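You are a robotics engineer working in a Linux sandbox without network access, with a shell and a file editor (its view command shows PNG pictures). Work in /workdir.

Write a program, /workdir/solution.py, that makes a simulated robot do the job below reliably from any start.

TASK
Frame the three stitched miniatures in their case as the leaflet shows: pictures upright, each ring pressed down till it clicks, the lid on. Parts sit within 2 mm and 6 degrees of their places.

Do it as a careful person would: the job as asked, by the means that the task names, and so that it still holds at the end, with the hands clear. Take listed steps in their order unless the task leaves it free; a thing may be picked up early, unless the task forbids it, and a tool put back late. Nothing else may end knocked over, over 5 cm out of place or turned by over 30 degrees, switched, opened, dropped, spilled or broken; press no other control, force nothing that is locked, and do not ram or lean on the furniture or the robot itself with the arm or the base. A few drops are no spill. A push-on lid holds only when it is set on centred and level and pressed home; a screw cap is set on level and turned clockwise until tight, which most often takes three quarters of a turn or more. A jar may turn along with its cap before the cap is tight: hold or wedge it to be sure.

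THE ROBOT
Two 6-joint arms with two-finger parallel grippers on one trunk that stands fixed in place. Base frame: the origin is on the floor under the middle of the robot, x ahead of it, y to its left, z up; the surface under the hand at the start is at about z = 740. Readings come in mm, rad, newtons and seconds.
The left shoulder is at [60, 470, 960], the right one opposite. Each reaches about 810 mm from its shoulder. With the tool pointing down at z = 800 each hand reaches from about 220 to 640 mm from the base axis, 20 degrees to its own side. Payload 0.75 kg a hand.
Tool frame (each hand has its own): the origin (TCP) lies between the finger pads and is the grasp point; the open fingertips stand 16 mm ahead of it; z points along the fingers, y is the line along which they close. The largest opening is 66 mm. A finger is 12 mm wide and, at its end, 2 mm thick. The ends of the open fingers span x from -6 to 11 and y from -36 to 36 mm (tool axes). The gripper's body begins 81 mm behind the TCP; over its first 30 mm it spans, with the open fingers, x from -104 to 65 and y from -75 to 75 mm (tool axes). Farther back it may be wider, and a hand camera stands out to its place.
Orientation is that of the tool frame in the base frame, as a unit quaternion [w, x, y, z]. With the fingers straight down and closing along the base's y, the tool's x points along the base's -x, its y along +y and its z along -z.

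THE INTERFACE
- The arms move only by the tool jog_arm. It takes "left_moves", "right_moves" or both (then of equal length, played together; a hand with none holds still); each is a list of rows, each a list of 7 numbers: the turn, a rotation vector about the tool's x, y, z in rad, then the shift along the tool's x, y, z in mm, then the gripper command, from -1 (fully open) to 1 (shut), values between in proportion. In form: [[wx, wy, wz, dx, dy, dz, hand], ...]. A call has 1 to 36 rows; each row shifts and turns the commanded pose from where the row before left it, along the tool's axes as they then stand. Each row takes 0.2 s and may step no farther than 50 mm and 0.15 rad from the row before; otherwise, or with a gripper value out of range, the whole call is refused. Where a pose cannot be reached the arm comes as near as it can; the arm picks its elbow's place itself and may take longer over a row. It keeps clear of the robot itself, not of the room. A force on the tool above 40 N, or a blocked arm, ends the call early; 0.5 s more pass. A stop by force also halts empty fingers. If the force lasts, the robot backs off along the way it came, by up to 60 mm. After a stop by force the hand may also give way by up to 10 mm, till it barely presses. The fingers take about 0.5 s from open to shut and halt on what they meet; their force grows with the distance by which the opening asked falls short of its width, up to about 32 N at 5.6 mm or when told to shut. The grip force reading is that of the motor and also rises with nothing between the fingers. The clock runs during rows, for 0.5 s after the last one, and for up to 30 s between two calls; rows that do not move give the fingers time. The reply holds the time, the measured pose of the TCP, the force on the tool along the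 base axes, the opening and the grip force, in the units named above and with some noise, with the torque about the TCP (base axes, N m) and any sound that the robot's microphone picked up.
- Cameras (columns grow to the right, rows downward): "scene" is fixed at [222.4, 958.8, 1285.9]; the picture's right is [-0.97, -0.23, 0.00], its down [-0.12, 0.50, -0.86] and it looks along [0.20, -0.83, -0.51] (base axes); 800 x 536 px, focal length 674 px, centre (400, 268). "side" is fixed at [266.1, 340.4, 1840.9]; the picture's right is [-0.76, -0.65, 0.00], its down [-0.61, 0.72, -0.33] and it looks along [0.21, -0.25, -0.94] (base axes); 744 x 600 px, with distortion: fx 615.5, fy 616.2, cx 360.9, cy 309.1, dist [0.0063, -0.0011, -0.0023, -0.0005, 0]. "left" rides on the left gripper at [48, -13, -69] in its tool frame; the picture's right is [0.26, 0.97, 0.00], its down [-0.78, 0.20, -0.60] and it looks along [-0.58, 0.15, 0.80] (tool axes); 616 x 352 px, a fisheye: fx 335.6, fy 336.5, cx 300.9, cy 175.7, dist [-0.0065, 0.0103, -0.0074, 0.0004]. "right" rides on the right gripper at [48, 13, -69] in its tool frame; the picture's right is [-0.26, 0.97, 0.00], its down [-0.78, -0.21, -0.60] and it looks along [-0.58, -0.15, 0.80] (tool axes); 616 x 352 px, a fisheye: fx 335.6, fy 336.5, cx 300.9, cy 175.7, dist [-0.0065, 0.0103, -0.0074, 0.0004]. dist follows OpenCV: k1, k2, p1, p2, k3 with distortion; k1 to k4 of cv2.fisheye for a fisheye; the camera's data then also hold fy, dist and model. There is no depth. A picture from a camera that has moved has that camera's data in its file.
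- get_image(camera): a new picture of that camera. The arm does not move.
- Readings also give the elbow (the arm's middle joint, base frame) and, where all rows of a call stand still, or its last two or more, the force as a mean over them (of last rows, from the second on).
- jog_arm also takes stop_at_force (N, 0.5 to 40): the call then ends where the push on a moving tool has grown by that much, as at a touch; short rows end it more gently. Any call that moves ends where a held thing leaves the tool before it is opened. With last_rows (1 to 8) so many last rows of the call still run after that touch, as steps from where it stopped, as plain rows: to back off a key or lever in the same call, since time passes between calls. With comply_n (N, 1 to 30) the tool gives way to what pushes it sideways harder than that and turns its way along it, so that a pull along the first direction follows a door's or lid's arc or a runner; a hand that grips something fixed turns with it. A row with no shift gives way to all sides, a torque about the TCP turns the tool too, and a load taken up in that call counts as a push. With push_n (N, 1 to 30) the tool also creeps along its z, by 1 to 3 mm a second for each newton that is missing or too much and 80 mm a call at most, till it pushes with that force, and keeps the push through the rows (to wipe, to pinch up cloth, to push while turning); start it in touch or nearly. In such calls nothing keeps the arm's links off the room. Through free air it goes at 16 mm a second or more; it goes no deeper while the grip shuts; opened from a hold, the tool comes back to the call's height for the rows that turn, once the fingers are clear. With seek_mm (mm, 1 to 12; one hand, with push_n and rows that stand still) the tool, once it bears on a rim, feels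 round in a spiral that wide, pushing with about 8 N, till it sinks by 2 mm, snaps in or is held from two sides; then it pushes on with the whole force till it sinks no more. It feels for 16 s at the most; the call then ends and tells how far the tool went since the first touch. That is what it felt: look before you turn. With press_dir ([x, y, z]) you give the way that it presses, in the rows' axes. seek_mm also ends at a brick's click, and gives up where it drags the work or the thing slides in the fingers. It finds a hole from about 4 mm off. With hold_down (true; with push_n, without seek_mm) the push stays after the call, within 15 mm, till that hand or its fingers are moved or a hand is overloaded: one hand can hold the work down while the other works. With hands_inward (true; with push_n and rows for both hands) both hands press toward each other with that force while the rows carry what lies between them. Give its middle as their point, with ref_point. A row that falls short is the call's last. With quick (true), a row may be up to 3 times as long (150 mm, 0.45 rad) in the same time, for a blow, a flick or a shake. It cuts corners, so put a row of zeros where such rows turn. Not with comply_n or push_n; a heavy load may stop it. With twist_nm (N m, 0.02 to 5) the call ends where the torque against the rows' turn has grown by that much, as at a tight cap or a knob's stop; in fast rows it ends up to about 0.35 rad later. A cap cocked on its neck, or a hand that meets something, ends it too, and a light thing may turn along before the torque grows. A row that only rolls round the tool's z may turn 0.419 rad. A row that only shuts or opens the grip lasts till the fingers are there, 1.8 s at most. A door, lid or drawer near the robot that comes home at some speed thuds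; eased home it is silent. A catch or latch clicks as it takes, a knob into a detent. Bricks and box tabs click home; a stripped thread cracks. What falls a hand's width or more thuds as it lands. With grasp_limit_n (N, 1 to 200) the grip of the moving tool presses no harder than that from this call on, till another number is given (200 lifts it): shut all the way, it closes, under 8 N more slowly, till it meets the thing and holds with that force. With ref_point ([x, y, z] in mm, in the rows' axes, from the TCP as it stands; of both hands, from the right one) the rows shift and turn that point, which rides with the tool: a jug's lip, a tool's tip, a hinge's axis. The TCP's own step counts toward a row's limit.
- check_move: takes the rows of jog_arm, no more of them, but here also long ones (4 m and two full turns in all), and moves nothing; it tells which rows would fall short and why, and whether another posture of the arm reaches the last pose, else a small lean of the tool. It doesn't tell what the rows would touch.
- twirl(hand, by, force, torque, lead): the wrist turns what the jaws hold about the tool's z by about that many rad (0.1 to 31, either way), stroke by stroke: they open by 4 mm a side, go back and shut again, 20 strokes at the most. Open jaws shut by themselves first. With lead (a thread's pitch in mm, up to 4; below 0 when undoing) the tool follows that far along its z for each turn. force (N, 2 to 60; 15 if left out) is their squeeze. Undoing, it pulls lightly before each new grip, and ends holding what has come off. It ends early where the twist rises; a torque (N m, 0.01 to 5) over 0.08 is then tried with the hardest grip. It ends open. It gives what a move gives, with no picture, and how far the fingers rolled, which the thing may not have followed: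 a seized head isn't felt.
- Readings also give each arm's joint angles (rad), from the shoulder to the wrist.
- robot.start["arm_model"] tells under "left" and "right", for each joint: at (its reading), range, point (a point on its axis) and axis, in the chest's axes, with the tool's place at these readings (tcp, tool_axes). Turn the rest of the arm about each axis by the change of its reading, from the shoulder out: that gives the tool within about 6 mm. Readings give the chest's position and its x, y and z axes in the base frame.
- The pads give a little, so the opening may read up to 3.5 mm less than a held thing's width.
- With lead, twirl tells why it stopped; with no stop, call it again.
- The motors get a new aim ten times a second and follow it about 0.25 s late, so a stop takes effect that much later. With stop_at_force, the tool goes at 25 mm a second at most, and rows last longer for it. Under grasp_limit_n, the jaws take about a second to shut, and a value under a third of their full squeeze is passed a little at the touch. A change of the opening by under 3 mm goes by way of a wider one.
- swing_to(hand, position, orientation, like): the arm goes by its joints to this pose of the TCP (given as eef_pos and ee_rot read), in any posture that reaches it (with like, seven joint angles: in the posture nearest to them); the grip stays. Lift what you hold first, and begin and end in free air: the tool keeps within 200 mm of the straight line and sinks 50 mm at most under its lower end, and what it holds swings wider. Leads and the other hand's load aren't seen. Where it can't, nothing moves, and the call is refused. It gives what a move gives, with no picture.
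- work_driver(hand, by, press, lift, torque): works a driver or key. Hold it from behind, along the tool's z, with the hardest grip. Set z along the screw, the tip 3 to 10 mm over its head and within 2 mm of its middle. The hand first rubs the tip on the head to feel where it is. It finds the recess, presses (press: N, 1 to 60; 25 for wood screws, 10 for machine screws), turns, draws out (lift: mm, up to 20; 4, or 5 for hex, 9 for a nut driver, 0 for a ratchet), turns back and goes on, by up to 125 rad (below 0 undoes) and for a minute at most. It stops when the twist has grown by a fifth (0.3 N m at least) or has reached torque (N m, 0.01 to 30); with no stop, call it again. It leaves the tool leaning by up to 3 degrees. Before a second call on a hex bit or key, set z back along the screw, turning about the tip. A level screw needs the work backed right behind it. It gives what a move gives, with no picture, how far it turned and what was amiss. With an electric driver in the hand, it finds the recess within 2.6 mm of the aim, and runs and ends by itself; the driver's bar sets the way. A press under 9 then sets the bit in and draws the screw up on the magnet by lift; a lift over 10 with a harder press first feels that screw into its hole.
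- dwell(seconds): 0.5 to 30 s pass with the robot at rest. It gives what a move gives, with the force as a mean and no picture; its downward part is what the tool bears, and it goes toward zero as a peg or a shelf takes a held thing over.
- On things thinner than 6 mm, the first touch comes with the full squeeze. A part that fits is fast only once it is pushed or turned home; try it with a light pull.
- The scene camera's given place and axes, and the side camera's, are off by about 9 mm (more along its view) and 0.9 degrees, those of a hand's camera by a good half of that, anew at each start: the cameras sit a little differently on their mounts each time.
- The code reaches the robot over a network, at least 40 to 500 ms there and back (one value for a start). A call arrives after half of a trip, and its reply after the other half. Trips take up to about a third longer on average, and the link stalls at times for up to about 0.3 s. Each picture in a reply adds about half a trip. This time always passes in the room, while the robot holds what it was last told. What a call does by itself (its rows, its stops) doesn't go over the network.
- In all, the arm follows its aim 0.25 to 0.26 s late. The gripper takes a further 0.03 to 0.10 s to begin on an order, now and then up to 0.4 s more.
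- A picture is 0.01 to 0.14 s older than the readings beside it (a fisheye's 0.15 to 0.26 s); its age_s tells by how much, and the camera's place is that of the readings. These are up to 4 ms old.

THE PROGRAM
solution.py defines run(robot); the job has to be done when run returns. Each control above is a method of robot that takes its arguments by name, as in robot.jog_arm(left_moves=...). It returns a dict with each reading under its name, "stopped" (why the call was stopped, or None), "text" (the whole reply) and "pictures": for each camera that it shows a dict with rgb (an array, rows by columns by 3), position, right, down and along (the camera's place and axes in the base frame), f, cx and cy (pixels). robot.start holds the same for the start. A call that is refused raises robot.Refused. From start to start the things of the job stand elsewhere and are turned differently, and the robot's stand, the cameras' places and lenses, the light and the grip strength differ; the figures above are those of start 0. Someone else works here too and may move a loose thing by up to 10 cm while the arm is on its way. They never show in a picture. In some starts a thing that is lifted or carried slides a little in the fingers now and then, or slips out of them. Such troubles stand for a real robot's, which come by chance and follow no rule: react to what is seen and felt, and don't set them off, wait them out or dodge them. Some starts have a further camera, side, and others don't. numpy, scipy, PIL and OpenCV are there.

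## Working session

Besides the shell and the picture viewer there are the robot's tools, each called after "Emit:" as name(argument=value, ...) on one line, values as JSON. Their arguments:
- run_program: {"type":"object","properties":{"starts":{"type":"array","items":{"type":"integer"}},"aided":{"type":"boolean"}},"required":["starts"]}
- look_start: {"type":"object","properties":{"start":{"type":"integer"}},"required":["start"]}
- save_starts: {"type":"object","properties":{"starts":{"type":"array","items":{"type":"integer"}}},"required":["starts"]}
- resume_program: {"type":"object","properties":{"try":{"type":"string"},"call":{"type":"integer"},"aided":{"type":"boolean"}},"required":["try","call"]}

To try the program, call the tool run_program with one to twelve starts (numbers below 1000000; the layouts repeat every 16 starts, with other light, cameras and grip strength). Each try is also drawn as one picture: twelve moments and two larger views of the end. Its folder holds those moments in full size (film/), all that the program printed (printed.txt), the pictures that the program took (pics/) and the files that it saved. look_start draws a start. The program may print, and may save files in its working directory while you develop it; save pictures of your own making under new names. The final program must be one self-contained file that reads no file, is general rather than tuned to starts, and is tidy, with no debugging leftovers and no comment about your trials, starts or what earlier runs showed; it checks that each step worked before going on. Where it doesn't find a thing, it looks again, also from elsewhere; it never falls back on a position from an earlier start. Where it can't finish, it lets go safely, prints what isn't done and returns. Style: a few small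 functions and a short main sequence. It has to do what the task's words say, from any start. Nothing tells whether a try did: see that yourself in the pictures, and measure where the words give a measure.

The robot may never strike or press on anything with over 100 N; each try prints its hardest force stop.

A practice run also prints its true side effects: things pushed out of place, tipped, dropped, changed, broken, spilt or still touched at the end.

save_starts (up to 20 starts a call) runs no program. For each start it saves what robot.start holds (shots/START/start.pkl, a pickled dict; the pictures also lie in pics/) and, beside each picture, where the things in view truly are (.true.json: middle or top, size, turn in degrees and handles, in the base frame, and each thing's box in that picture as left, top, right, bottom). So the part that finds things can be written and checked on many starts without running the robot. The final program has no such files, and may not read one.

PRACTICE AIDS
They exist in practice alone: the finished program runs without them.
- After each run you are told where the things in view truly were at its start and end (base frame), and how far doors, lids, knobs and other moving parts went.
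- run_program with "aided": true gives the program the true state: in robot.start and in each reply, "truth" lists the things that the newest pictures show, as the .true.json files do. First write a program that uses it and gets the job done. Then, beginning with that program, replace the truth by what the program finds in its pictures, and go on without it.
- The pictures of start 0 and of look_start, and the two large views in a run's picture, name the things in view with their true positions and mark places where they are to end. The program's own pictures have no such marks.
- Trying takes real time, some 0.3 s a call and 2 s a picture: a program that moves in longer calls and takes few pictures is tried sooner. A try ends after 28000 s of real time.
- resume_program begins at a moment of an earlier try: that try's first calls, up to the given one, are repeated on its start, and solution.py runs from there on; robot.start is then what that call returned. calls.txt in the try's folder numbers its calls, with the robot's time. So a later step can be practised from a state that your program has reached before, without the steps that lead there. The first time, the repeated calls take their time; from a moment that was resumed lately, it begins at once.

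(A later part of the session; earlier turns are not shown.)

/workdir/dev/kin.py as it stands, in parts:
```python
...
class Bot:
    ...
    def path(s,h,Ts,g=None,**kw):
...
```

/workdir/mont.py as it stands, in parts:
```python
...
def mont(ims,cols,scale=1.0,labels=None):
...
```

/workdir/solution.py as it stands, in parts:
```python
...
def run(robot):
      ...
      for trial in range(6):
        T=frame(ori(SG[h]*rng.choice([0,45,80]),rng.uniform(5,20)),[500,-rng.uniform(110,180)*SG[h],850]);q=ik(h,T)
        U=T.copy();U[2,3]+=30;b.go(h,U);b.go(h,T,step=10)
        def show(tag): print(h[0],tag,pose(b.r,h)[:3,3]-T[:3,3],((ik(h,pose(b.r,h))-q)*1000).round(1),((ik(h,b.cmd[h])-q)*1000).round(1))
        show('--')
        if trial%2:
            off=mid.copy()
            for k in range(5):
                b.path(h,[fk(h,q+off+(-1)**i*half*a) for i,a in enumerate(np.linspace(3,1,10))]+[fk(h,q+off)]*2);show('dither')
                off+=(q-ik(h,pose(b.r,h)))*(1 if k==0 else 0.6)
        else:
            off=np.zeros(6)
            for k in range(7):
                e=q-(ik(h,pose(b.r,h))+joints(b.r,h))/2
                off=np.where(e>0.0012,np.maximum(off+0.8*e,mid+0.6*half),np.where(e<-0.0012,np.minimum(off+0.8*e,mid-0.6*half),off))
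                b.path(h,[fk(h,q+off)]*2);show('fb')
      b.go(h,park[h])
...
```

```bash
cd /workdir && cat dev/kin.py && cat dev/vis.py
```

```text
import numpy as np, pickle, time
from scipy.spatial.transform import Rotation as Rot
np.set_printoptions(precision=2,suppress=True,linewidth=220)
def rot(v): return Rot.from_rotvec(v).as_matrix()
def rotvec(R): return Rot.from_matrix(R).as_rotvec()
def Rx(a): return rot([a,0,0])
def Ry(a): return rot([0,a,0])
def Rz(a): return rot([0,0,a])
def frame(R=np.eye(3),p=(0,0,0)):
    T=np.eye(4);T[:3,:3]=R;T[:3,3]=p;return T
inv=np.linalg.inv
def app(T,P): return np.asarray(P)@T[:3,:3].T+T[:3,3]
def pose(r,h):
    q=r[h+'_ee_rot']; return frame(Rot.from_quat(list(q[1:])+[q[0]]).as_matrix(),r[h+'_eef_pos'])
def joints(r,h): return np.delete(r[h+'_joint angles'],2)
DOWN=np.diag([-1.,1,-1])
def ori(yaw,lean,roll=0): return Rz(np.radians(yaw))@Ry(-np.radians(lean))@Rx(np.radians(roll))@DOWN
SG={'left':-1,'right':1}
def sh(h): return np.array([60,-470*SG[h],960.])
def fk(h,q):
    s=SG[h]
    R=Rz(s*q[0])@Ry(q[1]);p=sh(h)+R@[59.6,0,300];R=R@Ry(q[2]);p=p+R@[0,0,300];R=R@Rz(s*q[3])@Ry(q[4])@Rz(s*q[5])
    return frame(R,p+R@[0,0,199.7])
def ik(h,T):
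    s=SG[h];W=T[:3,3]-199.7*T[:3,2]-sh(h)
    a=np.arctan2(W[1],W[0]);r=np.hypot(W[0],W[1]);d=np.linalg.norm(W);L=np.hypot(59.6,300);b=np.arctan2(59.6,300)
    e=np.arccos(np.clip((d*d-L*L-300**2)/(2*L*300),-1,1))
    q1=np.arctan2(r,W[2])-np.arctan2(300*np.sin(e),L+300*np.cos(e))-b;q2=e+b
    M=(Rz(a)@Ry(q1+q2)).T@T[:3,:3]
    return np.array([s*a,q1,q2,s*np.arctan2(M[1,2],M[0,2]),np.arccos(M[2,2]),s*np.arctan2(M[2,1],-M[2,0])])
def reach(h,T): return np.linalg.norm(T[:3,3]-199.7*T[:3,2]-sh(h))
def camT(c):
    M=np.c_[c['right'],c['down'],c['along']];u,_,v=np.linalg.svd(M);return frame(u@v,c['position'])
def mount(h):
    s=SG[h]
    return camT(dict(position=[48.1,12.6*s,-69.1],right=[-0.2566*s,0.9665,0],along=[-0.5762,-0.153*s,0.8029],down=[-0.776,-0.206*s,-0.5962]))
def project(c,P):
    P=np.asarray(P,float);x,y,z=P[...,0],P[...,1],P[...,2]
    if c.get('model')=='fisheye':
        r=np.hypot(x,y)+1e-9;t=np.arctan2(r,z);k=c['dist'];t2=np.minimum(t*t,1.6)
        s=t*(1+t2*(k[0]+t2*(k[1]+t2*(k[2]+t2*k[3]))))/r;u,v=x*s,y*s
    else:
        u,v=x/z,y/z
        if 'dist' in c:
            k=c['dist'];r2=u*u+v*v;s=1+r2*(k[0]+r2*(k[1]+r2*k[4]))
            u,v=u*s+2*k[2]*u*v+k[3]*(r2+2*u*u),v*s+k[2]*(r2+2*v*v)+2*k[3]*u*v
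    return np.stack([c['cx']+c['f']*u,c['cy']+c.get('fy',c['f'])*v],-1)
def rays(c,px):
    px=np.asarray(px,float);u=(px[...,0]-c['cx'])/c['f'];v=(px[...,1]-c['cy'])/c.get('fy',c['f'])
    if c.get('model')=='fisheye':
        d=np.hypot(u,v)+1e-9;t=d.copy();k=c['dist']
        for _ in range(5): t2=t*t;t=d/(1+t2*(k[0]+t2*(k[1]+t2*(k[2]+t2*k[3]))))
        return np.stack([u/d*np.sin(t),v/d*np.sin(t),np.cos(t)],-1)
    o=np.stack([u,v,np.ones_like(u)],-1);return o/np.linalg.norm(o,axis=-1,keepdims=True)
def tri(obs):
    A=np.zeros((3,3));b=np.zeros(3)
    for o,d in obs: M=np.eye(3)-np.outer(d,d);A+=M;b+=M@o
    return np.linalg.solve(A,b)
class Bot:
    def __init__(s,robot):
        s.robot=robot;s.r=robot.start;s.cmd={h:pose(s.r,h) for h in SG};s.g={h:-1 for h in SG};s.log=[];s.pics=[]
    def path(s,h,Ts,g=None,**kw):
        if g is not None: s.g[h]=g
        rows=[];T0=s.cmd[h]
        for T in Ts:
            D=inv(T0)@T;rows.append([float(x) for x in [*rotvec(D[:3,:3]),*D[:3,3],s.g[h]]]);T0=T
        for k in range(0,len(rows),36):
            s.r=s.robot.jog_arm(**{h+'_moves':rows[k:k+36]},**kw)
            if s.r['stopped']: print('STOP',s.r['stopped'])
        s.cmd[h]=T0;s.log.append((h,Ts,s.r));return s.r
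    def go(s,h,T,g=None,step=30,hold=0,**kw):
        T0=s.cmd[h];w=rotvec(T0[:3,:3].T@T[:3,:3]);d=T[:3,3]-T0[:3,3]
        n=int(max(1,np.ceil(np.linalg.norm(d)/step),np.ceil(np.linalg.norm(w)/0.14)))
        return s.path(h,[frame(T0[:3,:3]@rot(w*k/n),T0[:3,3]+d*k/n) for k in range(1,n+1)]+[T]*hold,g,**kw)
    def pic(s,h,tag=''):
        r=s.robot.get_image(camera=h);c=r['pictures'][h];s.pics.append(dict(h=h,c=c,r=s.r,tag=tag,cmd=dict(s.cmd),truth=r.get('truth')));return c
    def save(s): pickle.dump(dict(start=s.robot.start,log=s.log,pics=s.pics),open('log.pkl','wb'))
def view(h,R,target,dist,px=(0,-0.2)):
    C=frame(R)@mount(h);d=C[:3,:3]@[px[0],px[1],1];d/=np.linalg.norm(d)
    return frame(R,np.array(target)-d*dist-C[:3,3])
def jac(h,q):
    T=fk(h,q);J=np.zeros((6,6))
    for j in range(6):
        d=np.zeros(6);d[j]=1e-5;U=fk(h,q+d);J[:3,j]=(U[:3,3]-T[:3,3])/1e-5;J[3:,j]=rotvec(U[:3,:3]@T[:3,:3].T)/1e-5
    return J
def tau(r,h): return jac(h,joints(r,h)).T@np.r_[np.array(r[h+'_force'])/1000,r[h+'_torque']]
def ok(h,T):
    q=ik(h,T);return q[1]<1.19 and 0.4<q[2]<2.7 and abs(q[3])<1.5 and 0.25<q[4]<2 and abs(q[5])<2.95
def note(r): return [l for l in r['text'].split('\n') if not l.startswith(('left_','right_','chest','time','left joints','right joints'))]
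import cv2
def ortho(c,T,ctr,z,half,res):
    xs=np.arange(half[0],-half[0],-res);ys=np.arange(half[1],-half[1],-res)
    X,Y=np.meshgrid(xs+ctr[0],ys+ctr[1],indexing='ij')
    px=project(c,app(inv(T),np.stack([X,Y,X*0+z],-1))).astype(np.float32)
    return cv2.remap(c['rgb'],px[...,0],px[...,1],cv2.INTER_CUBIC)[...,::-1].copy()
from kin import *
from scipy.ndimage import gaussian_filter1d
from scipy.optimize import least_squares
def step(x): return frame(rot(x[3:6]),x[:3])
def unstep(T): return np.r_[T[:3,3],rotvec(T[:3,:3])]
def unit(v): return v/(np.linalg.norm(v,axis=-1,keepdims=True)+1e-12)
def sample(img,px):
    sh=px.shape[:-1];p=px.reshape(-1,2).astype(np.float32);n=len(p)
    p=np.r_[p,np.zeros((-n%1024 or 1024*(n==0),2),np.float32)].reshape(-1,1024,2)
    return cv2.remap(img,p,None,cv2.INTER_LINEAR,borderMode=cv2.BORDER_REPLICATE).reshape(-1,*img.shape[2:])[:n].reshape(*sh,*img.shape[2:])
MIX=np.array([[1/3,1/3,1/3],[1,-1,0],[0,0.8,-0.8]],np.float32)
class View:
    knee=0.03
    def __init__(s,c):
        s.c=c;s.rgb=c['rgb'].astype(np.float32);s.f=s.rgb@MIX.T
        s.clear=np.zeros(s.rgb.shape[:2],np.float32);s.clear[3:-3,3:-3]=1
    def px(s,P): return project(s.c,P)
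    def normals(s,P,D):
        p=s.px(P);t=unit(s.px(P+0.2*D)-p);return p,np.c_[-t[:,1],t[:,0]]
    def peaks(s,p,n,reach):
        o=np.arange(-reach-2,reach+2.01,0.5);t=np.c_[n[:,1],-n[:,0]]
        g=p[:,None,None]+o[None,:,None,None]*n[:,None,None]+np.arange(-2,3)[None,None,:,None]*t[:,None,None]
        prof=sample(s.f,g).mean(2);d=gaussian_filter1d(prof,1.4,axis=1,order=1)*2
        m=np.linalg.norm(d,axis=2)/(prof[...,0].mean(1,keepdims=True)+25)
        a,b,c=m[:,:-2],m[:,1:-1],m[:,2:];top=(b>a)&(b>=c)&(sample(s.clear,g[:,1:-1,2])>0.99)
        at=o[1:-1]+np.where(top,0.25*(a-c)/np.minimum(a-2*b+c,-1e-9),0)
        return at,top*b**2/(b**2+s.knee**2)
    def match(s,p,n,sig):
        at,w=s.peaks(p,n,np.ceil(2.5*sig));w=w**2*np.exp(-0.5*(at/sig)**2)
        k=w.argmax(1);i=np.arange(len(k));return at[i,k],w[i,k]**2/(w.sum(1)+1e-6)
    def maps(s):
        if not hasattr(s,'m'):
            f=cv2.GaussianBlur(s.f,(0,0),1.3);y=cv2.GaussianBlur(s.f[...,0],(0,0),4)+25
            gx,gy=cv2.Sobel(f,-1,1,0)/8,cv2.Sobel(f,-1,0,1)/8
            xx,xy,yy=[(a*b).sum(2)/y**2 for a,b in((gx,gx),(gx,gy),(gy,gy))];e=xx+yy+1e-9
            s.m=[]
            for a in np.arange(12)*np.pi/12:
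                d=((xx*np.cos(a)**2+2*xy*np.cos(a)*np.sin(a)+yy*np.sin(a)**2)/e)**4*e/(e+0.02**2)
                s.m.append(np.where(s.clear>0,cv2.GaussianBlur(d.astype(np.float32),(0,0),1.0),0.2))
            s.m=np.array(s.m)
        return s.m
    def slide(s,p,n,reach,st=2):
        m=s.maps();k=np.round(np.arctan2(n[:,1],n[:,0])/np.pi*12).astype(int)%12
        d=np.arange(-reach,reach+1,st);p=np.round(p).astype(int)
        x=np.clip(p[:,0,None]+d,0,m.shape[2]-1);y=np.clip(p[:,1,None]+d,0,m.shape[1]-1)
        sc=m[k[:,None,None],y[:,:,None],x[:,None,:]].mean(0);j,i=np.unravel_index(sc.argmax(),sc.shape)
        return np.array([d[i],d[j]]),sc[j,i]
def thin(p,gap=3):
    d=np.r_[np.linalg.norm(np.diff(p,axis=0),axis=1),gap];return np.minimum(d,4)/4
def seen(v,model,T,margin=False):
    P,D=model(inv(T)[:3,3])[:2];p,n=v.normals(app(T,P),D@T[:3,:3].T);k=sample(v.clear,p)>0.99
    return P[k],p[k],n[k],thin(p)[k],k
def coarse(v,model,T,reach):
    P,p,n,w,_=seen(v,model,T)
    if len(P)<10: return T,0
    k=np.flatnonzero(np.diff(np.floor(np.cumsum(w)*min(1,250/w.sum())))>0);p,n=p[k],n[k]
    d,sc=v.slide(p,n,reach);a,b=rays(v.c,np.array([p.mean(0),p.mean(0)+d]))
    return frame(rot(np.cross(a,b)))@T,sc
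def fit(v,model,T,T0,prior,sigs=(5,4,3,2.5,2,1.5,1.2,1,1,1)):
    H=np.zeros((6,6));sc=0
    for sig in sigs:
        P,p,n,w0,_=seen(v,model,T)
        if len(P)<10: break
        r,w=v.match(p,n,sig);sc=(w*w0).sum()/w0.sum();w=w*w0/sig**2
        C=app(T,P);g=np.stack([((v.px(C+e*0.1)-p)*n).sum(1)*10 for e in np.eye(3)],1)
        J=np.c_[g,np.cross(C,g)];H=J.T@(J*w[:,None])
        T=step(np.linalg.solve(H+prior,J.T@(w*r)-prior@unstep(T@inv(T0))))@T
    return T,H,sc
def info(t,r): return np.diag([1/t**2]*3+[1/np.radians(r)**2]*3)
def draw(v,items,scale=1,gamma=0.7):
    im=cv2.resize((255*(v.rgb[...,::-1]/255)**gamma).astype(np.uint8),None,fx=scale,fy=scale,interpolation=cv2.INTER_CUBIC)
    for it in items:
        for x in seen(v,it[0],it[1])[1]:
            x=(x+0.5)*scale-0.5;cv2.circle(im,(int(x[0]*16),int(x[1]*16)),10,it[2] if len(it)>2 else(0,255,0),-1,cv2.LINE_AA,4)
    return im
def seg(a,b,n):
    a,b=np.array(a,float),np.array(b,float);u=(np.arange(n)+0.5)/n
    return a+u[:,None]*(b-a),np.tile(unit(b-a),(n,1))
def join(l): return tuple(np.concatenate(x) for x in zip(*l))
def finger_mask(v,M,w):
    T=inv(M)
    for s in(-1,1):
        tip=[[7.5,0,17.9],[-2.3,0,17.9],[7.5,2.2,17.9]]
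        blade=[[19.1,5.1,-40],[-30.5,7.8,-60],[19.1,27.4,-40],[0,34,-60]]
        bulge=[[x,y,z] for y in(5.5,31) for x,z in((18,-36),(27,-45),(31,-52),(31,-62),(-30,-62))]
        for V in(tip+blade,bulge):
            V=np.array(V,float);V[:,1]=s*(V[:,1]+w/2);u=np.linspace(0,1,5)[:,None,None,None]
            p=v.px(app(T,(V[:,None]*u+V[None]*(1-u)).reshape(-1,3)));hull=cv2.convexHull(np.round(p).astype(np.int32))
            cv2.fillConvexPoly(v.clear,hull,0);cv2.polylines(v.clear,[hull],True,0,8)
def outline(a,b,e,n=None):
    if e>20:
        C=[(a,b,0),(-a,b,0),(-a,-b,0),(a,-b,0)];n=n or (60,24)
        return join([seg(C[i],C[(i+1)%4],n[i%2]) for i in range(4)])
    t=np.arange(n or 72)*2*np.pi/(n or 72);c,s=np.cos(t),np.sin(t);r=(abs(c)**e+abs(s)**e)**(-1/e)
    return np.c_[a*r*c,b*r*s,0*t],unit(np.c_[-np.sign(s)*abs(s)**(e-1)/b,np.sign(c)*abs(c)**(e-1)/a,0*t])
def inside(P,a,b,e,x=0,y=0):
    u,v=abs(P[...,0]-x)/a,abs(P[...,1]-y)/b
    return np.maximum(u,v)<1 if e>20 else u**e+v**e<1
def at_height(P,eye,z): return P+(eye-P)*((z-P[:,2])/(eye[2]-P[:,2]))[:,None]
```

```bash
cd /workdir && cat fing.py ba.py mont.py
```

```text
import sys; sys.path.insert(0,'dev')
from vis import *
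from mont import *
g0=np.array([5.4,-4.2,0.2,16,16, 1.4, 16.8,5.7,25.3, -21,4.6])
def finger(g,w,h):
    out=[]
    for s in(-1,1):
        V=np.array([[g[0],g[2],g[3]],[g[1],g[2],g[4]],[g[0],g[2]+g[5],g[3]],[g[6],g[7],-40],[g[6],g[8],-40],[g[9],g[10],-40]])
        V[:,1]=s*(V[:,1]+w/2)
        out.append(seg(V[2],V[2]*0.3+V[4]*0.7,25))
        d=w/2-s*12.6*SG[h]
        if d>10: out+=[seg(V[0]*.88+V[1]*.12,V[0]*.12+V[1]*.88,8),seg(V[1],V[5],40)]
        if d<-3: out+=[seg(V[0],V[3],25)]
    return join(out)
groups=[]
for s in range(20):
    st=pickle.load(open(f'shots/{s}/start.pkl','rb'))
    for h in SG:
        vs=[(View(st['pictures'][h]),st[h+'_width'])]
        if s in(0,4,9,13):
            L=pickle.load(open(f'runs/004_start{s}/log.pkl','rb'))
            vs+=[(View(p['c']),p['r'][h+'_width']) for p in L['pics'] if p['tag']=='finger' and p['h']==h]
        groups.append(dict(s=s,h=h,vs=vs))
g=g0.copy()
View.knee=0.12
for G in groups:
    v,w=G['vs'][0];m=lambda e:finger(g,w,G['h']);T0=inv(mount(G['h']))
    P,p,n,_,_=seen(v,m,T0);k=P[:,2]>-8;d,sc=v.slide(p[k],n[k],36)
    G['T']=fit(v,m,frame(p=[*d*100/335,0])@T0,T0,info(4,0.5),(8,8,6,5,4,3,3))[0];del v.m
for it,sig in enumerate([5,5,4,4,3,3,3,2,2,2,1.5,1.5,1,1,1,1,1,1,1,1]):
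    N=len(g)+6*len(groups);H=np.zeros((N,N));b=np.zeros(N);rs=[]
    H[:len(g),:len(g)]+=np.eye(len(g))/25;b[:len(g)]+=(g0-g)/25
    for i,G in enumerate(groups):
        ix=np.r_[np.arange(len(g)),len(g)+6*i+np.arange(6)];T=G['T']
        for v,w in G['vs']:
            P,p,n,w0,k=seen(v,lambda e:finger(g,w,G['h']),T);r,ww=v.match(p,n,sig);C=app(T,P);rs.append(np.sqrt((ww*r*r).sum()/ww.sum()));G['sc']=ww.mean()
            gg=np.stack([((v.px(C+e*0.1)-p)*n).sum(1)*10 for e in np.eye(3)],1)
            Jg=np.stack([((v.px(app(T,finger(g+e*0.1,w,G['h'])[0][k]))-p)*n).sum(1)*10 for e in np.eye(len(g))],1)
            J=np.c_[Jg,gg,np.cross(C,gg)];ww=ww*9/sig**2
            H[np.ix_(ix,ix)]+=J.T@(J*ww[:,None]);b[ix]+=J.T@(ww*r)
        pr=info(3,0.4);H[np.ix_(ix[-6:],ix[-6:])]+=pr;b[ix[-6:]]-=pr@unstep(T@mount(G['h']))
    x=np.linalg.solve(H,b);g=g+x[:len(g)]
    for i,G in enumerate(groups): G['T']=step(x[len(g)+6*i:][:6])@G['T']
    print(g,np.median(rs))
E=np.array([unstep(G['T']@mount(G['h']))*[1,1,1,57,57,57] for G in groups]);print(E.mean(0),E.std(0))
for G,e in list(zip(groups,E))[:20]: print(G['s'],G['h'],e,round(G['sc'],2))
pickle.dump({(G['s'],G['h']):inv(G['T']) for G in groups},open('dev/mounts.pkl','wb'))
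cv2.imwrite('v/a.jpg',mont([draw(v,[(lambda e:finger(g,w,G['h']),G['T'])]) for G in groups[:2]+groups[8:9] for v,w in G['vs'][2:]],3))
import sys; sys.path.insert(0,'dev')
from vis import *
from mont import *
names='ia ib top ba bb bh pitch oa ob rr sq e depth ta tb bx tx tw to th'.split()
g0=np.array([105,39,19,110.5,44.5,10,70,24.5,29.5,27.5,26,4.5,4,387,162,40,74,9,51,5.])
fixed=[3,15]
def scene(g,eye,keep=None):
    ia,ib,top,ba,bb,bh,pitch,oa,ob,rr,sq,e,dep,ta,tb,bx,tx,tw,to,th=g;out=[]
    def add(o,off,vis=None):
        P=o[0]+off;k=np.ones(len(P),bool) if vis is None else vis(P,o[1])
        out.append((P,o[1],k))
    free=lambda P,D:~inside(at_height(P,eye,top),ia+1,ib+1,99)
    free2=lambda P,D:free(P,D)&~inside(at_height(P,eye,bh),ba+1,bb+1,99)
    add(outline(ia,ib,99,(90,36)),[0,0,top]);add(outline(ba,bb,99,(90,36)),[0,0,bh],free)
    face=lambda P,D:(np.cross(D,[0,0,1])*unit(eye-P)).sum(1)>0.15
    add(outline(ia,ib,99,(90,36)),[0,0,bh],face);add(outline(ba,bb,99,(90,36)),[0,0,0],lambda P,D:face(P,D)&(abs(abs(P[:,0])-tx)>14)&(abs(P[:,1])>14))
    for x,a,b,ee in((-pitch,oa,ob,2),(0,rr,rr,2),(pitch,sq,sq,e)):
        add(outline(a,b,ee),[x,0,top]);add(outline(a,b,ee),[x,0,top-dep],lambda P,D:inside(at_height(P,eye,top),a-1.2,b-1.2,ee,x))
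    for sx in(-1,1):
        for sy in(-1,1):
            for q in(-1,1): add(seg([sx*tx+q*tw,sy*46,0],[sx*tx+q*tw,sy*to,0],3),[0,0,th],free2)
            add(seg([sx*tx-tw,sy*to,0],[sx*tx+tw,sy*to,0],8),[0,0,th],free2)
    add(outline(ta,tb,99,(200,90)),[0,bx,0],free2)
    P,D,k=join(out)
    if keep is not None: k=keep
    return P[k],D[k],k
if __name__=='__main__':
    M=pickle.load(open('dev/mounts.pkl','rb'));G=[];g=g0.copy()
    for s in(0,4,9,13):
        L=pickle.load(open(f'runs/004_start{s}/log.pkl','rb'));tr={t['name']:t for t in L['start']['truth']}
        C=frame(Rz(-np.pi/2),tr['miniature case']['centre'][:2]+[749])
        for p in L['pics']:
            if p['tag']!='cal': continue
            h=p['h'];v=View(p['c']);finger_mask(v,M[s,h],66);T0=inv(camT(p['c'])@inv(mount(h))@M[s,h])@C;m=lambda e:scene(g,e)
            best=[]
            for a in(-3,-1.5,0,1.5,3):
                T,sc=coarse(v,m,frame(Rz(np.radians(a)))@T0,36);best.append(fit(v,m,T,T0,info(15,3)))
            T,H,sc=max(best,key=lambda x:x[2]);v.m=None;v.rgb=p['c']['rgb']
            G.append(dict(s=s,h=h,v=v,T=T,T0=T0,sc=sc,p=p,C=C))
    print(np.array([x['sc'] for x in G]))
    pickle.dump([x['T'] for x in G],open('dev/ba0.pkl','wb'))
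    for sig in[3,3,2,2,1.5,1.5,1,1,1,1]:
        n0=len(g);S=np.eye(n0);bs=g0-g;back=[];rs=[]
        for i in fixed: S[i,i]=1e9;bs[i]*=1e9
        for x in G:
            v,T=x['v'],x['T'];eye=inv(T)[:3,3];keep=scene(g,eye)[2]
            P,p,n,w0,k=seen(v,lambda e:scene(g,e),T)
            r,w=v.match(p,n,sig);C=app(T,P);x['sc']=(w*w0).sum()/w0.sum();rs.append(np.sqrt((w*r*r).sum()/w.sum()));w=w*w0/sig**2
            gg=np.stack([((v.px(C+e*0.1)-p)*n).sum(1)*10 for e in np.eye(3)],1);J=np.c_[gg,np.cross(C,gg)]
            Jg=np.stack([(((scene(g+e*0.1,eye,keep)[0][k]-P)@T[:3,:3].T)*gg).sum(1)*10 for e in np.eye(n0)],1)
            pr=info(15,3);x['H']=J.T@(J*w[:,None]);A=x['H']+pr;a=J.T@(w*r)-pr@unstep(T@inv(x['T0']));B=J.T@(Jg*w[:,None])
            S+=Jg.T@(Jg*w[:,None])-B.T@inv(A)@B;bs+=Jg.T@(w*r)-B.T@inv(A)@a;back.append((A,a,B))
        d=np.linalg.solve(S,bs);g+=d
        for x,(A,a,B) in zip(G,back): x['T']=step(np.linalg.solve(A,a-B@d))@x['T']
        print(g,np.median(rs))
    print(dict(zip(names,g.round(2).tolist())))
    cv2.imwrite('v/a.jpg',mont([draw(x['v'],[(lambda e:scene(g,e),x['T'])]) for x in G[1::15]],3))
    for x in G: del x['v'];del x['p']['c']['rgb']
    pickle.dump(G,open('dev/ba.pkl','wb'))
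import cv2,sys,numpy as np
def mont(ims,cols,scale=1.0,labels=None):
    ims=[cv2.imread(i) if isinstance(i,str) else i for i in ims]
    ims=[cv2.resize(i,None,fx=scale,fy=scale,interpolation=cv2.INTER_AREA if scale<1 else cv2.INTER_CUBIC) for i in ims]
    h=max(i.shape[0] for i in ims); w=max(i.shape[1] for i in ims)
    rows=(len(ims)+cols-1)//cols
    o=np.zeros((rows*h,cols*w,3),np.uint8)
    for k,i in enumerate(ims):
        if i.ndim==2: i=cv2.cvtColor(i,cv2.COLOR_GRAY2BGR)
        o[k//cols*h:k//cols*h+i.shape[0],k%cols*w:k%cols*w+i.shape[1]]=i
        if labels: cv2.putText(o,str(labels[k]),(k%cols*w+3,k//cols*h+14),0,0.45,(0,255,255),1)
    return o
if __name__=='__main__':
    import os
    fs=sys.argv[4:]
    cv2.imwrite(sys.argv[1],mont(fs,int(sys.argv[2]),float(sys.argv[3]),[f[-28:] for f in fs]))
```

```bash
cd /workdir && cat runs/005_start5/out.txt; cat runs/005_start6/out.txt; cat t.py; sed -i 's/np.linspace(3,1,10)/np.linspace(1.9,1,10)/' solution.py
```

```text
l -- [3.4 0.1 5.8] [ -4.1   1.3 -22.4   0.8  17.7  -5.5] [ 0.  0.  0. -0.  0.  0.]
l fb [ 0.6  1.2 -3.2] [-0.7  3.4  5.  -5.1 -7.7  1.4] [  3.2 -17.4  18.   -3.  -14.8   4.8]
l fb [ 0.5 -2.1  4. ] [  4.6   1.4 -16.2  -6.2  14.2   3.7] [  3.2 -20.   -2.2   3.    0.6   4.8]
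l fb [ 0.5 -1.5  1.4] [ 2.6  1.  -6.4 -3.1  2.2  3.4] [ -1.5 -21.1  11.3   7.6 -11.6  -3. ]
l fb [-0.6  0.4 -2.3] [ 0.8  0.7  6.7 -2.1 -6.4  1.9] [ -3.8 -21.1  17.    9.7 -14.1  -4.6]
l fb [-0.3  0.9 -1.4] [-2.4 -0.3  5.1  4.2 -3.5 -3.5] [ -3.8 -21.1  -2.2  11.4   0.6  -4.6]
l fb [1.7 1.6 1.6] [-3.   1.2 -7.8 -3.2  8.7 -2.5] [  1.5 -21.1  -5.6  -3.    2.7   3. ]
l fb [ 0.2 -0.4 -0.2] [ 1.9  0.2  0.6 -4.8 -2.8  3.6] [  4.2 -21.1   6.2   3.   -6.6   5.8]
l -- [ 1.5  -0.18  5.  ] [  1.9  -4.3  -9.3 -10.    8.2  12.7] [0. 0. 0. 0. 0. 0.]
l -- [ 1.5  -1.34  5.6 ] [ -1.1  -1.1 -17.4   4.   16.5   3.2] [0. 0. 0. 0. 0. 0.]
l fb [-0.5  -0.14  0.9 ] [-0.9 -3.6  3.9  4.9 -1.9 -2.9] [  0.    1.   13.   -3.6 -13.1  -3. ]
l fb [ 0.9  -0.84  0.5 ] [-1.5 -1.7  2.1  5.9 -8.1 -2.6] [  0.    3.1  -2.2  -7.6 -13.1   3. ]
l fb [-1.    1.46  0.4 ] [-0.2 -1.3  0.5 -3.2  8.1  1.1] [  0.    4.4  -3.4 -12.    0.6   5.3]
l fb [-1.4   0.06  0.1 ] [-1.5 -1.3  2.3  8.2  3.7 -0.2] [ 0.   5.5 -3.4  3.  -6.6  5.3]
l fb [ 1.3  -1.84 -0.2 ] [ -0.4  -0.5   2.7   6.3 -14.1   2.3] [  0.    5.5  -4.7  -3.  -10.2   5.3]
l fb [ 0.4   0.16 -0.3 ] [-0.7  1.  -0.7  0.3 -0.6  0.5] [ 0.   5.5 -4.7 -7.9  0.6 -3. ]
l fb [-0.1   0.46 -0.2 ] [-1.4  0.5 -0.2  2.3  1.9 -5.1] [  0.  -17.4  -4.7  -7.9   0.6  -3. ]
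l -- [ 0.2  -1.57  6.2 ] [ 0.8 -7.4 -7.8  2.9 11.6 10.1] [0. 0. 0. 0. 0. 0.]
import sys; sys.path.insert(0,'dev')
from vis import *
G=pickle.load(open('dev/ba.pkl','rb'));M=pickle.load(open('dev/mounts.pkl','rb'))
np.set_printoptions(precision=2)
for mode in(0,1):
 allm=[]
 for s in(0,4,9,13):
  for h in SG:
    X=[x for x in G if x['s']==s and x['h']==h]
    for x in X:
        x['q']=ik(h,camT(x['p']['c'])@inv(mount(h)));x['C'][2,3]=748.6
        A=np.eye(6);t=inv(M[s,h])[:3,3];A[:3,3:]=np.cross(np.eye(3),t) # twist about the TCP
        cov=inv(x['H']+np.eye(6)*1e-6)+A@inv(info(.3,.1))@A.T
        x['L']=np.linalg.cholesky(inv(cov)).T
    def pred(x,z):
        q=x['q'];d=z[:6].copy()
        if mode: 
            T=fk(h,q);W=T[:3,3]-199.7*T[:3,2]-sh(h)
            d[1]+=z[12]*np.hypot(*W[:2])/500;d[2]+=z[13]*np.sin(q[1]+q[2]);d[4]+=z[14]*np.sin(q[1]+q[2]+q[4])
        return fk(h,q+d)@step(z[6:12])@M[s,h]
    def res(z): return np.r_[np.concatenate([x['L']@unstep(inv(pred(x,z))@x['C']@inv(x['T'])) for x in X]),z/np.r_[[.05]*6,[3]*3,[.01]*3,[.02]*3]]
    r=least_squares(res,np.zeros(15),loss='soft_l1');z=r.x
    E=[]
    for x in X[:14]:
        a=pred(x,z)@inv(M[s,h]);b=x['C']@inv(x['T'])@inv(M[s,h]);E.append(np.r_[b[:3,3]-a[:3,3],np.degrees(rotvec(b[:3,:3]@a[:3,:3].T))])
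    print(s,h[0],(z[:6]*1000).round(),z[6:9],z[9:12]*57,z[12:]*1000,'res',np.std(E,0));allm.append(z[6:12])
 print(np.mean(allm,0),np.std(allm,0))
```

View /workdir/start0/pics/000_side.png

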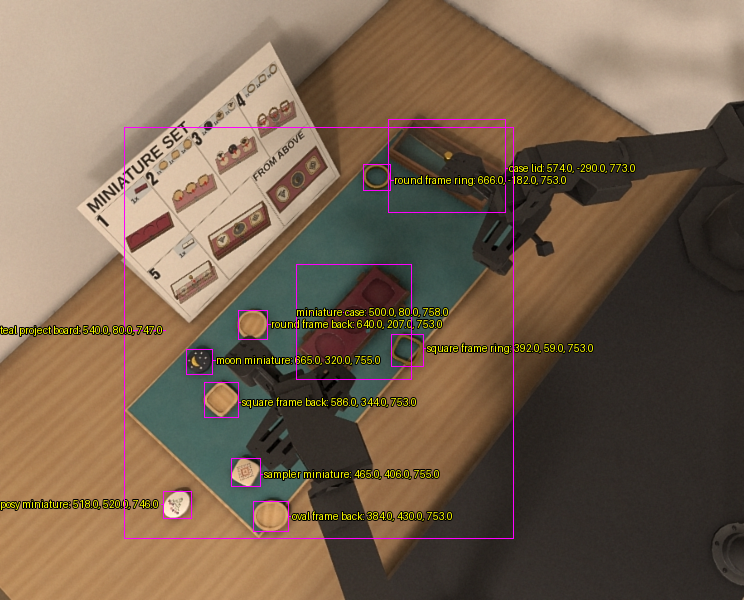

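```bash
cd /workdir && sed -i 's/(-1)\*\*i\*half\*a/(-1)**i*half*a*[1,1,-1,-1,1,1]/' solution.py && grep -n dither solution.py
```

```text
19:                b.path(h,[fk(h,q+off+(-1)**i*half*a*[1,1,-1,-1,1,1]) for i,a in enumerate(np.linspace(1.9,1,10))]+[fk(h,q+off)]*2);show('dither')
```

Emit:
run_program(starts=[5,6,12], aided=true)

```text
start 5: the program ran to its end; ended at 312 s after 186 calls; force stops 0; side effects: none; picture: runs/006_start5/film.png
truly, at the start (base frame, mm): oval frame back middle [373.0, 312.0, 752.0], turned 174.0 degrees; posy miniature middle [591.0, 10.0, 755.0], turned -144.0 degrees; square frame back middle [631.0, 354.0, 753.0], turned -14.0 degrees; sampler miniature middle [649.0, 280.0, 755.0], turned -104.0 degrees; round frame back middle [473.0, 299.0, 753.0], turned 143.0 degrees; moon miniature middle [538.0, 429.0, 753.0], turned 116.0 degrees; case lid middle [570.0, -225.0, 773.0], turned -90.0 degrees; oval frame ring middle [666.0, -126.0, 753.0], turned -105.0 degrees; square frame ring middle [371.0, -50.0, 752.0], turned 149.0 degrees; round frame ring middle [464.0, -379.0, 749.0], turned 30.0 degrees; miniature case middle [500.0, 30.0, 758.0], turned -90.0 degrees; teal project board middle [540.0, 30.0, 747.0], turned -90.0 degrees
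truly, at the end (base frame, mm): oval frame back middle [373.0, 312.0, 752.0], turned 174.0 degrees; posy miniature middle [591.0, 10.0, 755.0], turned -144.0 degrees; square frame back middle [631.0, 354.0, 753.0], turned -14.0 degrees; sampler miniature middle [649.0, 280.0, 755.0], turned -104.0 degrees; round frame back middle [473.0, 299.0, 753.0], turned 143.0 degrees; moon miniature middle [538.0, 429.0, 753.0], turned 116.0 degrees; case lid middle [570.0, -225.0, 773.0], turned -90.0 degrees; oval frame ring middle [666.0, -126.0, 753.0], turned -105.0 degrees; square frame ring middle [371.0, -50.0, 752.0], turned 149.0 degrees; round frame ring middle [464.0, -379.0, 749.0], turned 30.0 degrees; miniature case middle [500.0, 30.0, 758.0], turned -90.0 degrees; teal project board middle [540.0, 30.0, 747.0], turned -90.0 degrees

start 6: the program ran to its end; ended at 286 s after 186 calls; force stops 0; side effects: none; picture: runs/006_start6/film.png
truly, at the start (base frame, mm): oval frame back middle [645.0, 112.0, 753.0], turned 52.0 degrees; posy miniature middle [607.0, 188.0, 755.0], turned -94.0 degrees; square frame back middle [374.0, 149.0, 753.0], turned 177.0 degrees; sampler miniature middle [372.0, 9.0, 755.0], turned -115.0 degrees; round frame back middle [367.0, 338.0, 751.0], turned 27.0 degrees; moon miniature middle [650.0, 266.0, 755.0], turned 7.0 degrees; case lid middle [629.0, -327.0, 773.0], turned 179.0 degrees; oval frame ring middle [394.0, -413.0, 751.0], turned 124.0 degrees; square frame ring middle [393.0, -175.0, 753.0], turned 35.0 degrees; round frame ring middle [431.0, -251.0, 753.0], turned 2.0 degrees; miniature case middle [500.0, -20.0, 758.0], turned -90.0 degrees; teal project board middle [540.0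, -20.0, 747.0], turned -90.0 degrees
truly, at the end (base frame, mm): oval frame back middle [645.0, 112.0, 753.0], turned 52.0 degrees; posy miniature middle [607.0, 188.0, 755.0], turned -94.0 degrees; square frame back middle [374.0, 149.0, 753.0], turned 177.0 degrees; sampler miniature middle [372.0, 9.0, 755.0], turned -115.0 degrees; round frame back middle [367.0, 338.0, 751.0], turned 27.0 degrees; moon miniature middle [650.0, 266.0, 755.0], turned 7.0 degrees; case lid middle [629.0, -327.0, 773.0], turned 179.0 degrees; oval frame ring middle [308.0, -432.0, 744.0], turned 100.0 degrees; square frame ring middle [393.0, -175.0, 753.0], turned 35.0 degrees; round frame ring middle [431.0, -251.0, 753.0], turned 2.0 degrees; miniature case middle [500.0, -20.0, 758.0], turned -90.0 degrees; teal project board middle [540.0, -20.0, 747.0], turned -90.0 degrees

start 12: the program ran to its end; ended at 315 s after 186 calls; force stops 0; side effects: none; picture: runs/006_start12/film.png
truly, at the start (base frame, mm): oval frame back middle [459.0, 374.0, 752.0], turned -142.0 degrees; posy miniature middle [462.0, 196.0, 755.0], turned -78.0 degrees; square frame back middle [536.0, 142.0, 753.0], turned -150.0 degrees; sampler miniature middle [371.0, 329.0, 754.0], turned -4.0 degrees; round frame back middle [620.0, 88.0, 753.0], turned -119.0 degrees; moon miniature middle [656.0, 417.0, 746.0], turned 89.0 degrees; case lid middle [597.0, -263.0, 773.0], turned -115.0 degrees; oval frame ring middle [425.0, -349.0, 753.0], turned -177.0 degrees; square frame ring middle [382.0, -83.0, 753.0], turned -47.0 degrees; round frame ring middle [632.0, -57.0, 753.0], turned 103.0 degrees; miniature case middle [500.0, -20.0, 758.0], turned -90.0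 degrees; teal project board middle [540.0, -20.0, 747.0], turned -90.0 degrees
truly, at the end (base frame, mm): oval frame back middle [459.0, 374.0, 752.0], turned -142.0 degrees; posy miniature middle [462.0, 196.0, 755.0], turned -78.0 degrees; square frame back middle [536.0, 142.0, 753.0], turned -150.0 degrees; sampler miniature middle [371.0, 329.0, 754.0], turned -4.0 degrees; round frame back middle [620.0, 88.0, 753.0], turned -119.0 degrees; moon miniature middle [656.0, 417.0, 746.0], turned 89.0 degrees; case lid middle [597.0, -263.0, 773.0], turned -115.0 degrees; oval frame ring middle [425.0, -349.0, 753.0], turned -177.0 degrees; square frame ring middle [382.0, -83.0, 753.0], turned -47.0 degrees; round frame ring middle [632.0, -57.0, 753.0], turned 103.0 degrees; miniature case middle [500.0, -20.0, 758.0], turned -90.0 degrees; teal project board middle [540.0, -20.0, 747.0], turned -90.0 degrees
```

```bash
cd /workdir && grep -v fb runs/006_start5/out.txt | cut -c1-70 | head -42; python3 - <<'E'
import numpy as np,re
for tag,n in(('dither',5),('fb',7),('--',1)):
    A=[]
    for s in(5,6,12):
        for l in open(f'runs/006_start{s}/out.txt'):
            if l[2:].startswith(tag): A.append([float(x) for x in re.sub(r'[\[\]]',' ',l).split()[2:]])
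    A=np.array(A).reshape(-1,n,15)
    np.set_printoptions(precision=1,suppress=True,linewidth=200)
    print(tag);print(np.c_[A.mean(0)[:,:9],A.std(0)[:,:9]])
E
grep -v '^[lr] ' runs/006_start*/out.txt | head
```

```text
l -- [ 3.2 -0.2  5.7] [ -3.    0.3 -20.   -0.6  14.9  -3.8] [ 0.  0.  
l -- [1.4  0.12 4.1 ] [ 0.6 -5.7 -3.4 -7.   2.3  0.2] [0. 0. 0. 0. 0. 
l dither [ 0.2   1.02 -1.2 ] [-1.3  2.5 -0.9 -1.   2.2 -4. ] [ 0. -9. 
l dither [ 0.5   1.12 -2.1 ] [-0.2  3.8 -0.5 -5.7 -0.2  6.8] [  1.3 -1
l dither [-0.6   0.32 -3.3 ] [ 0.5  2.3  6.9 -0.8 -7.6 -1.3] [  1.5 -1
l dither [ 1.6  -1.58  3.9 ] [  0.1   1.7 -16.3   1.   10.2   2.2] [  
l dither [-1.3   1.72 -3.2 ] [ 0.1  1.   8.5 -3.4 -2.   0.6] [  1.1 -1
l -- [ 3.7  -0.07  4.2 ] [ -2.   -0.  -14.3  -5.5   5.    3. ] [0. 0. 
l -- [2.9  1.93 3.7 ] [ -2.8  -2.2  -9.4 -10.3   8.7   4.8] [0. 0. 0. 
l dither [ 0.    2.13 -3.3 ] [-1.1  7.7 -4.7 -7.   8.8  1.1] [ 0. -9. 
l dither [ 0.6   0.23 -3.  ] [  0.2   3.2   4.5  -2.9 -10.3   4.9] [  
l dither [-0.5  -0.67  1.1 ] [ 1.1 -2.7  1.5  1.2 -0.8  0. ] [  1.  -1
l dither [-0.4  -0.37  1.9 ] [-0.2 -3.9  1.1  3.4  1.3 -1.8] [  0.3 -1
l dither [-1.    0.63 -2.2 ] [ -0.3  -3.1  13.8   2.4 -12.3  -3.7] [  
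l -- [2.4  0.89 5.7 ] [-1.9 -7.  -7.7 -7.   7.7  3. ] [ 0.  0.  0. -0.
l -- [2.6  0.52 5.4 ] [-2.2 -6.4 -6.9 -3.9  4.9  4.7] [ 0.  0.  0. -0.
l dither [-0.9   2.12 -2.  ] [-0.5  0.7  5.7 -5.2  0.7 -0.1] [ 0. -9. 
l dither [ 1.8  -1.18  0.8 ] [-0.4  0.3 -2.8  0.6 -6.7  1.5] [ 0.5 -9.
l dither [ 0.1  -0.38 -1.3 ] [ 0.4  5.1 -4.9  0.4  3.2 -3.9] [ 0.8 -9.
l dither [ 0.3  -0.58 -0.2 ] [ 1.1  3.7 -6.2 -1.5  4.7  7.5] [  0.5 -1
l dither [-0.4   0.12 -1.5 ] [ 0.6  1.9  1.8 -1.2 -1.9 -2.7] [ -0.1 -1
r -- [1.2  0.16 6.6 ] [-4.5 -9.3 -4.7 10.6  9.6 -2.9] [ 0.  0.  0. -0.
r -- [0.3 2.3 5.8] [-1.2 -7.7 -7.2 14.5  6.4 -3.7] [ 0. -0.  0. -0.  0
r dither [-3.6  0.2 -2.9] [ 0.2 -2.1 12.5 13.3 -6.1 -5.2] [ 0. -9.  2.
r dither [1.5 0.5 2.1] [-0.6 -1.2 -4.7 -1.2  0.6 -2.5] [ -0.2  -6.9 -1
r dither [ 0.8  0.6 -0.2] [ 0.3  3.4 -5.2 -1.   1.6  4.6] [  0.2  -6.2
r dither [ 0.2 -0.4  0.2] [ 0.5  0.5 -1.6 -4.   3.   0.1] [  0.   -8.2
r dither [-1.1 -0.5 -0.5] [-0.9 -1.   2.7  4.7  1.7 -7.2] [-0.3 -8.6 -
r -- [0.8  3.44 6.5 ] [  2.   -1.4 -19.6   6.2  15.7   1.8] [ 0.  0.  
r -- [0.3  2.03 6.7 ] [ -0.4  -6.4 -10.    8.8  11.3   3.3] [0. 0. 0. 
r dither [-1.8   1.63 -1.4 ] [ 1.4  2.3  1.1  9.1 -0.1 -3.3] [ 0. -9. 
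r dither [-0.2   0.23 -0.5 ] [-0.4  0.9  0.3  2.9 -0.6 -1. ] [ -1.4 -1
r dither [-0.3   0.43 -0.3 ] [-0.  -0.5  2.4  3.2 -3.1 -2.6] [ -1.1 -1
r dither [ 0.6  -0.07  0.7 ] [-0.3 -2.   1.6 -1.  -3.5  0.4] [ -1.1 -1
r dither [ 0.6  -0.97 -0.8 ] [-0.7  0.4  1.7 -4.  -2.5  5.2] [ -0.9 -1
r -- [0.2 1.  4.6] [-1.7 -8.6  0.6 10.4  0.3 -3.5] [ 0.  0.  0.  0. -0
r -- [-0.4   2.37  5.8 ] [ 2.5 -7.1 -6.8  4.3  8.7  3.2] [ 0. -0.  0. 
r dither [-2.3   2.07  1.  ] [ 2.5 -5.7  7.9 10.3 -6.1 -2.1] [ 0. -9. 
r dither [-0.4  -0.93 -0.3 ] [-1.1 -1.2  3.   0.6  0.5 -0.9] [ -2.5  -
r dither [ 1.3  -0.33 -0.8 ] [-0.1  3.6 -3.7 -6.2 -0.5  7.8] [ -1.9  -
r dither [-0.7   1.37 -0.1 ] [ 1.8  3.4 -6.5  2.8  6.8 -0.7] [-1.8 -4.
r dither [ 0.4  -0.73 -2.1 ] [-2.1  5.2 -2.7  1.9  2.  -6.2] [-2.9 -6.
dither
[[-1.   0.6 -1.3  0.4  1.5  2.2  5.3 -2.  -2.4  1.   1.2  1.4  1.3  3.3  4.5  5.8  4.2  4.1]
 [ 0.3 -0.3 -0.7 -0.8  1.1  0.5 -0.3 -1.1  1.1  0.8  0.9  1.9  0.9  2.1  3.8  3.5  4.8  4.7]
 [ 0.   0.1  0.   0.3  0.8 -1.4 -0.3  1.1  0.7  0.9  0.6  1.3  0.9  2.6  4.5  2.5  4.   3.4]
 [-0.1 -0.2  0.3 -0.  -0.2 -0.9  0.1  1.9 -0.   1.   0.9  1.6  1.3  2.2  5.8  2.3  4.7  3.7]
 [-0.3  0.1 -0.5 -0.6 -0.4  2.5  1.  -0.8 -2.4  0.9  0.7  1.5  1.   2.   4.8  2.3  5.2  3.9]]
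fb
[[-0.   0.3 -0.2 -0.3 -0.8  2.4  1.6 -3.5  0.1  1.   0.9  1.4  1.5  2.1  3.6  4.3  3.6  3.1]
 [-0.4 -0.1 -1.  -0.1  1.2  1.5  0.8 -0.7 -1.1  0.7  0.7  1.1  1.6  1.6  4.3  2.9  5.   3.9]
 [-0.7 -0.2 -1.   0.4  1.7  0.3  0.6  1.9 -0.3  0.9  0.8  1.1  1.3  2.2  5.1  3.6  5.7  3.2]
 [-0.4  0.3 -0.9  0.3  1.4  0.4  0.5 -0.1 -0.8  0.8  1.1  1.1  1.4  1.4  3.6  3.9  5.1  3.4]
 [-0.1  0.2 -0.3  0.1  0.9 -0.5  0.7  0.  -0.6  0.8  0.6  1.1  1.2  1.4  4.1  3.8  4.5  2.9]
 [-0.1  0.2 -0.3 -0.2  0.8 -0.3  1.7  0.3 -0.4  0.7  0.7  1.1  0.8  1.   3.1  3.8  4.7  2.9]
 [-0.1  0.2 -0.3 -0.3 -0.2  1.7  1.6 -2.1 -0.1  1.2  1.   1.1  1.   1.9  4.4  4.8  5.3  3.5]]
--
[[ 1.4  0.7  6.  -0.8 -6.3 -9.1  3.8  7.6 -0.6  1.1  1.6  0.9  2.2  3.5  6.3  5.9  4.8  4.1]]
```

```bash
cd /workdir && cat > t.py <<'E'
import sys; sys.path.insert(0,'dev')
from vis import *
from mont import *
ims=[];lab=[];l2=[]
for s in(5,6,12):
    L=pickle.load(open(f'runs/006_start{s}/log.pkl','rb'))
    for p in L['pics']:
        if p['tag']=='finger': continue
        im=(255*(p['c']['rgb'][...,::-1]/255)**0.7).astype(np.uint8)
        if 'case' in p['tag']:
            if 'lid' in p['tag']: l2.append(im)
        else: ims.append(im[0:200,190:420]);lab.append(p['tag'][:12])
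cv2.imwrite('v/a.jpg',mont(ims[::2],7,1,lab[::2]));cv2.imwrite('v/b.jpg',mont(l2[:9],3,0.9))
E
python3 t.py
```

```text
(no output)
```

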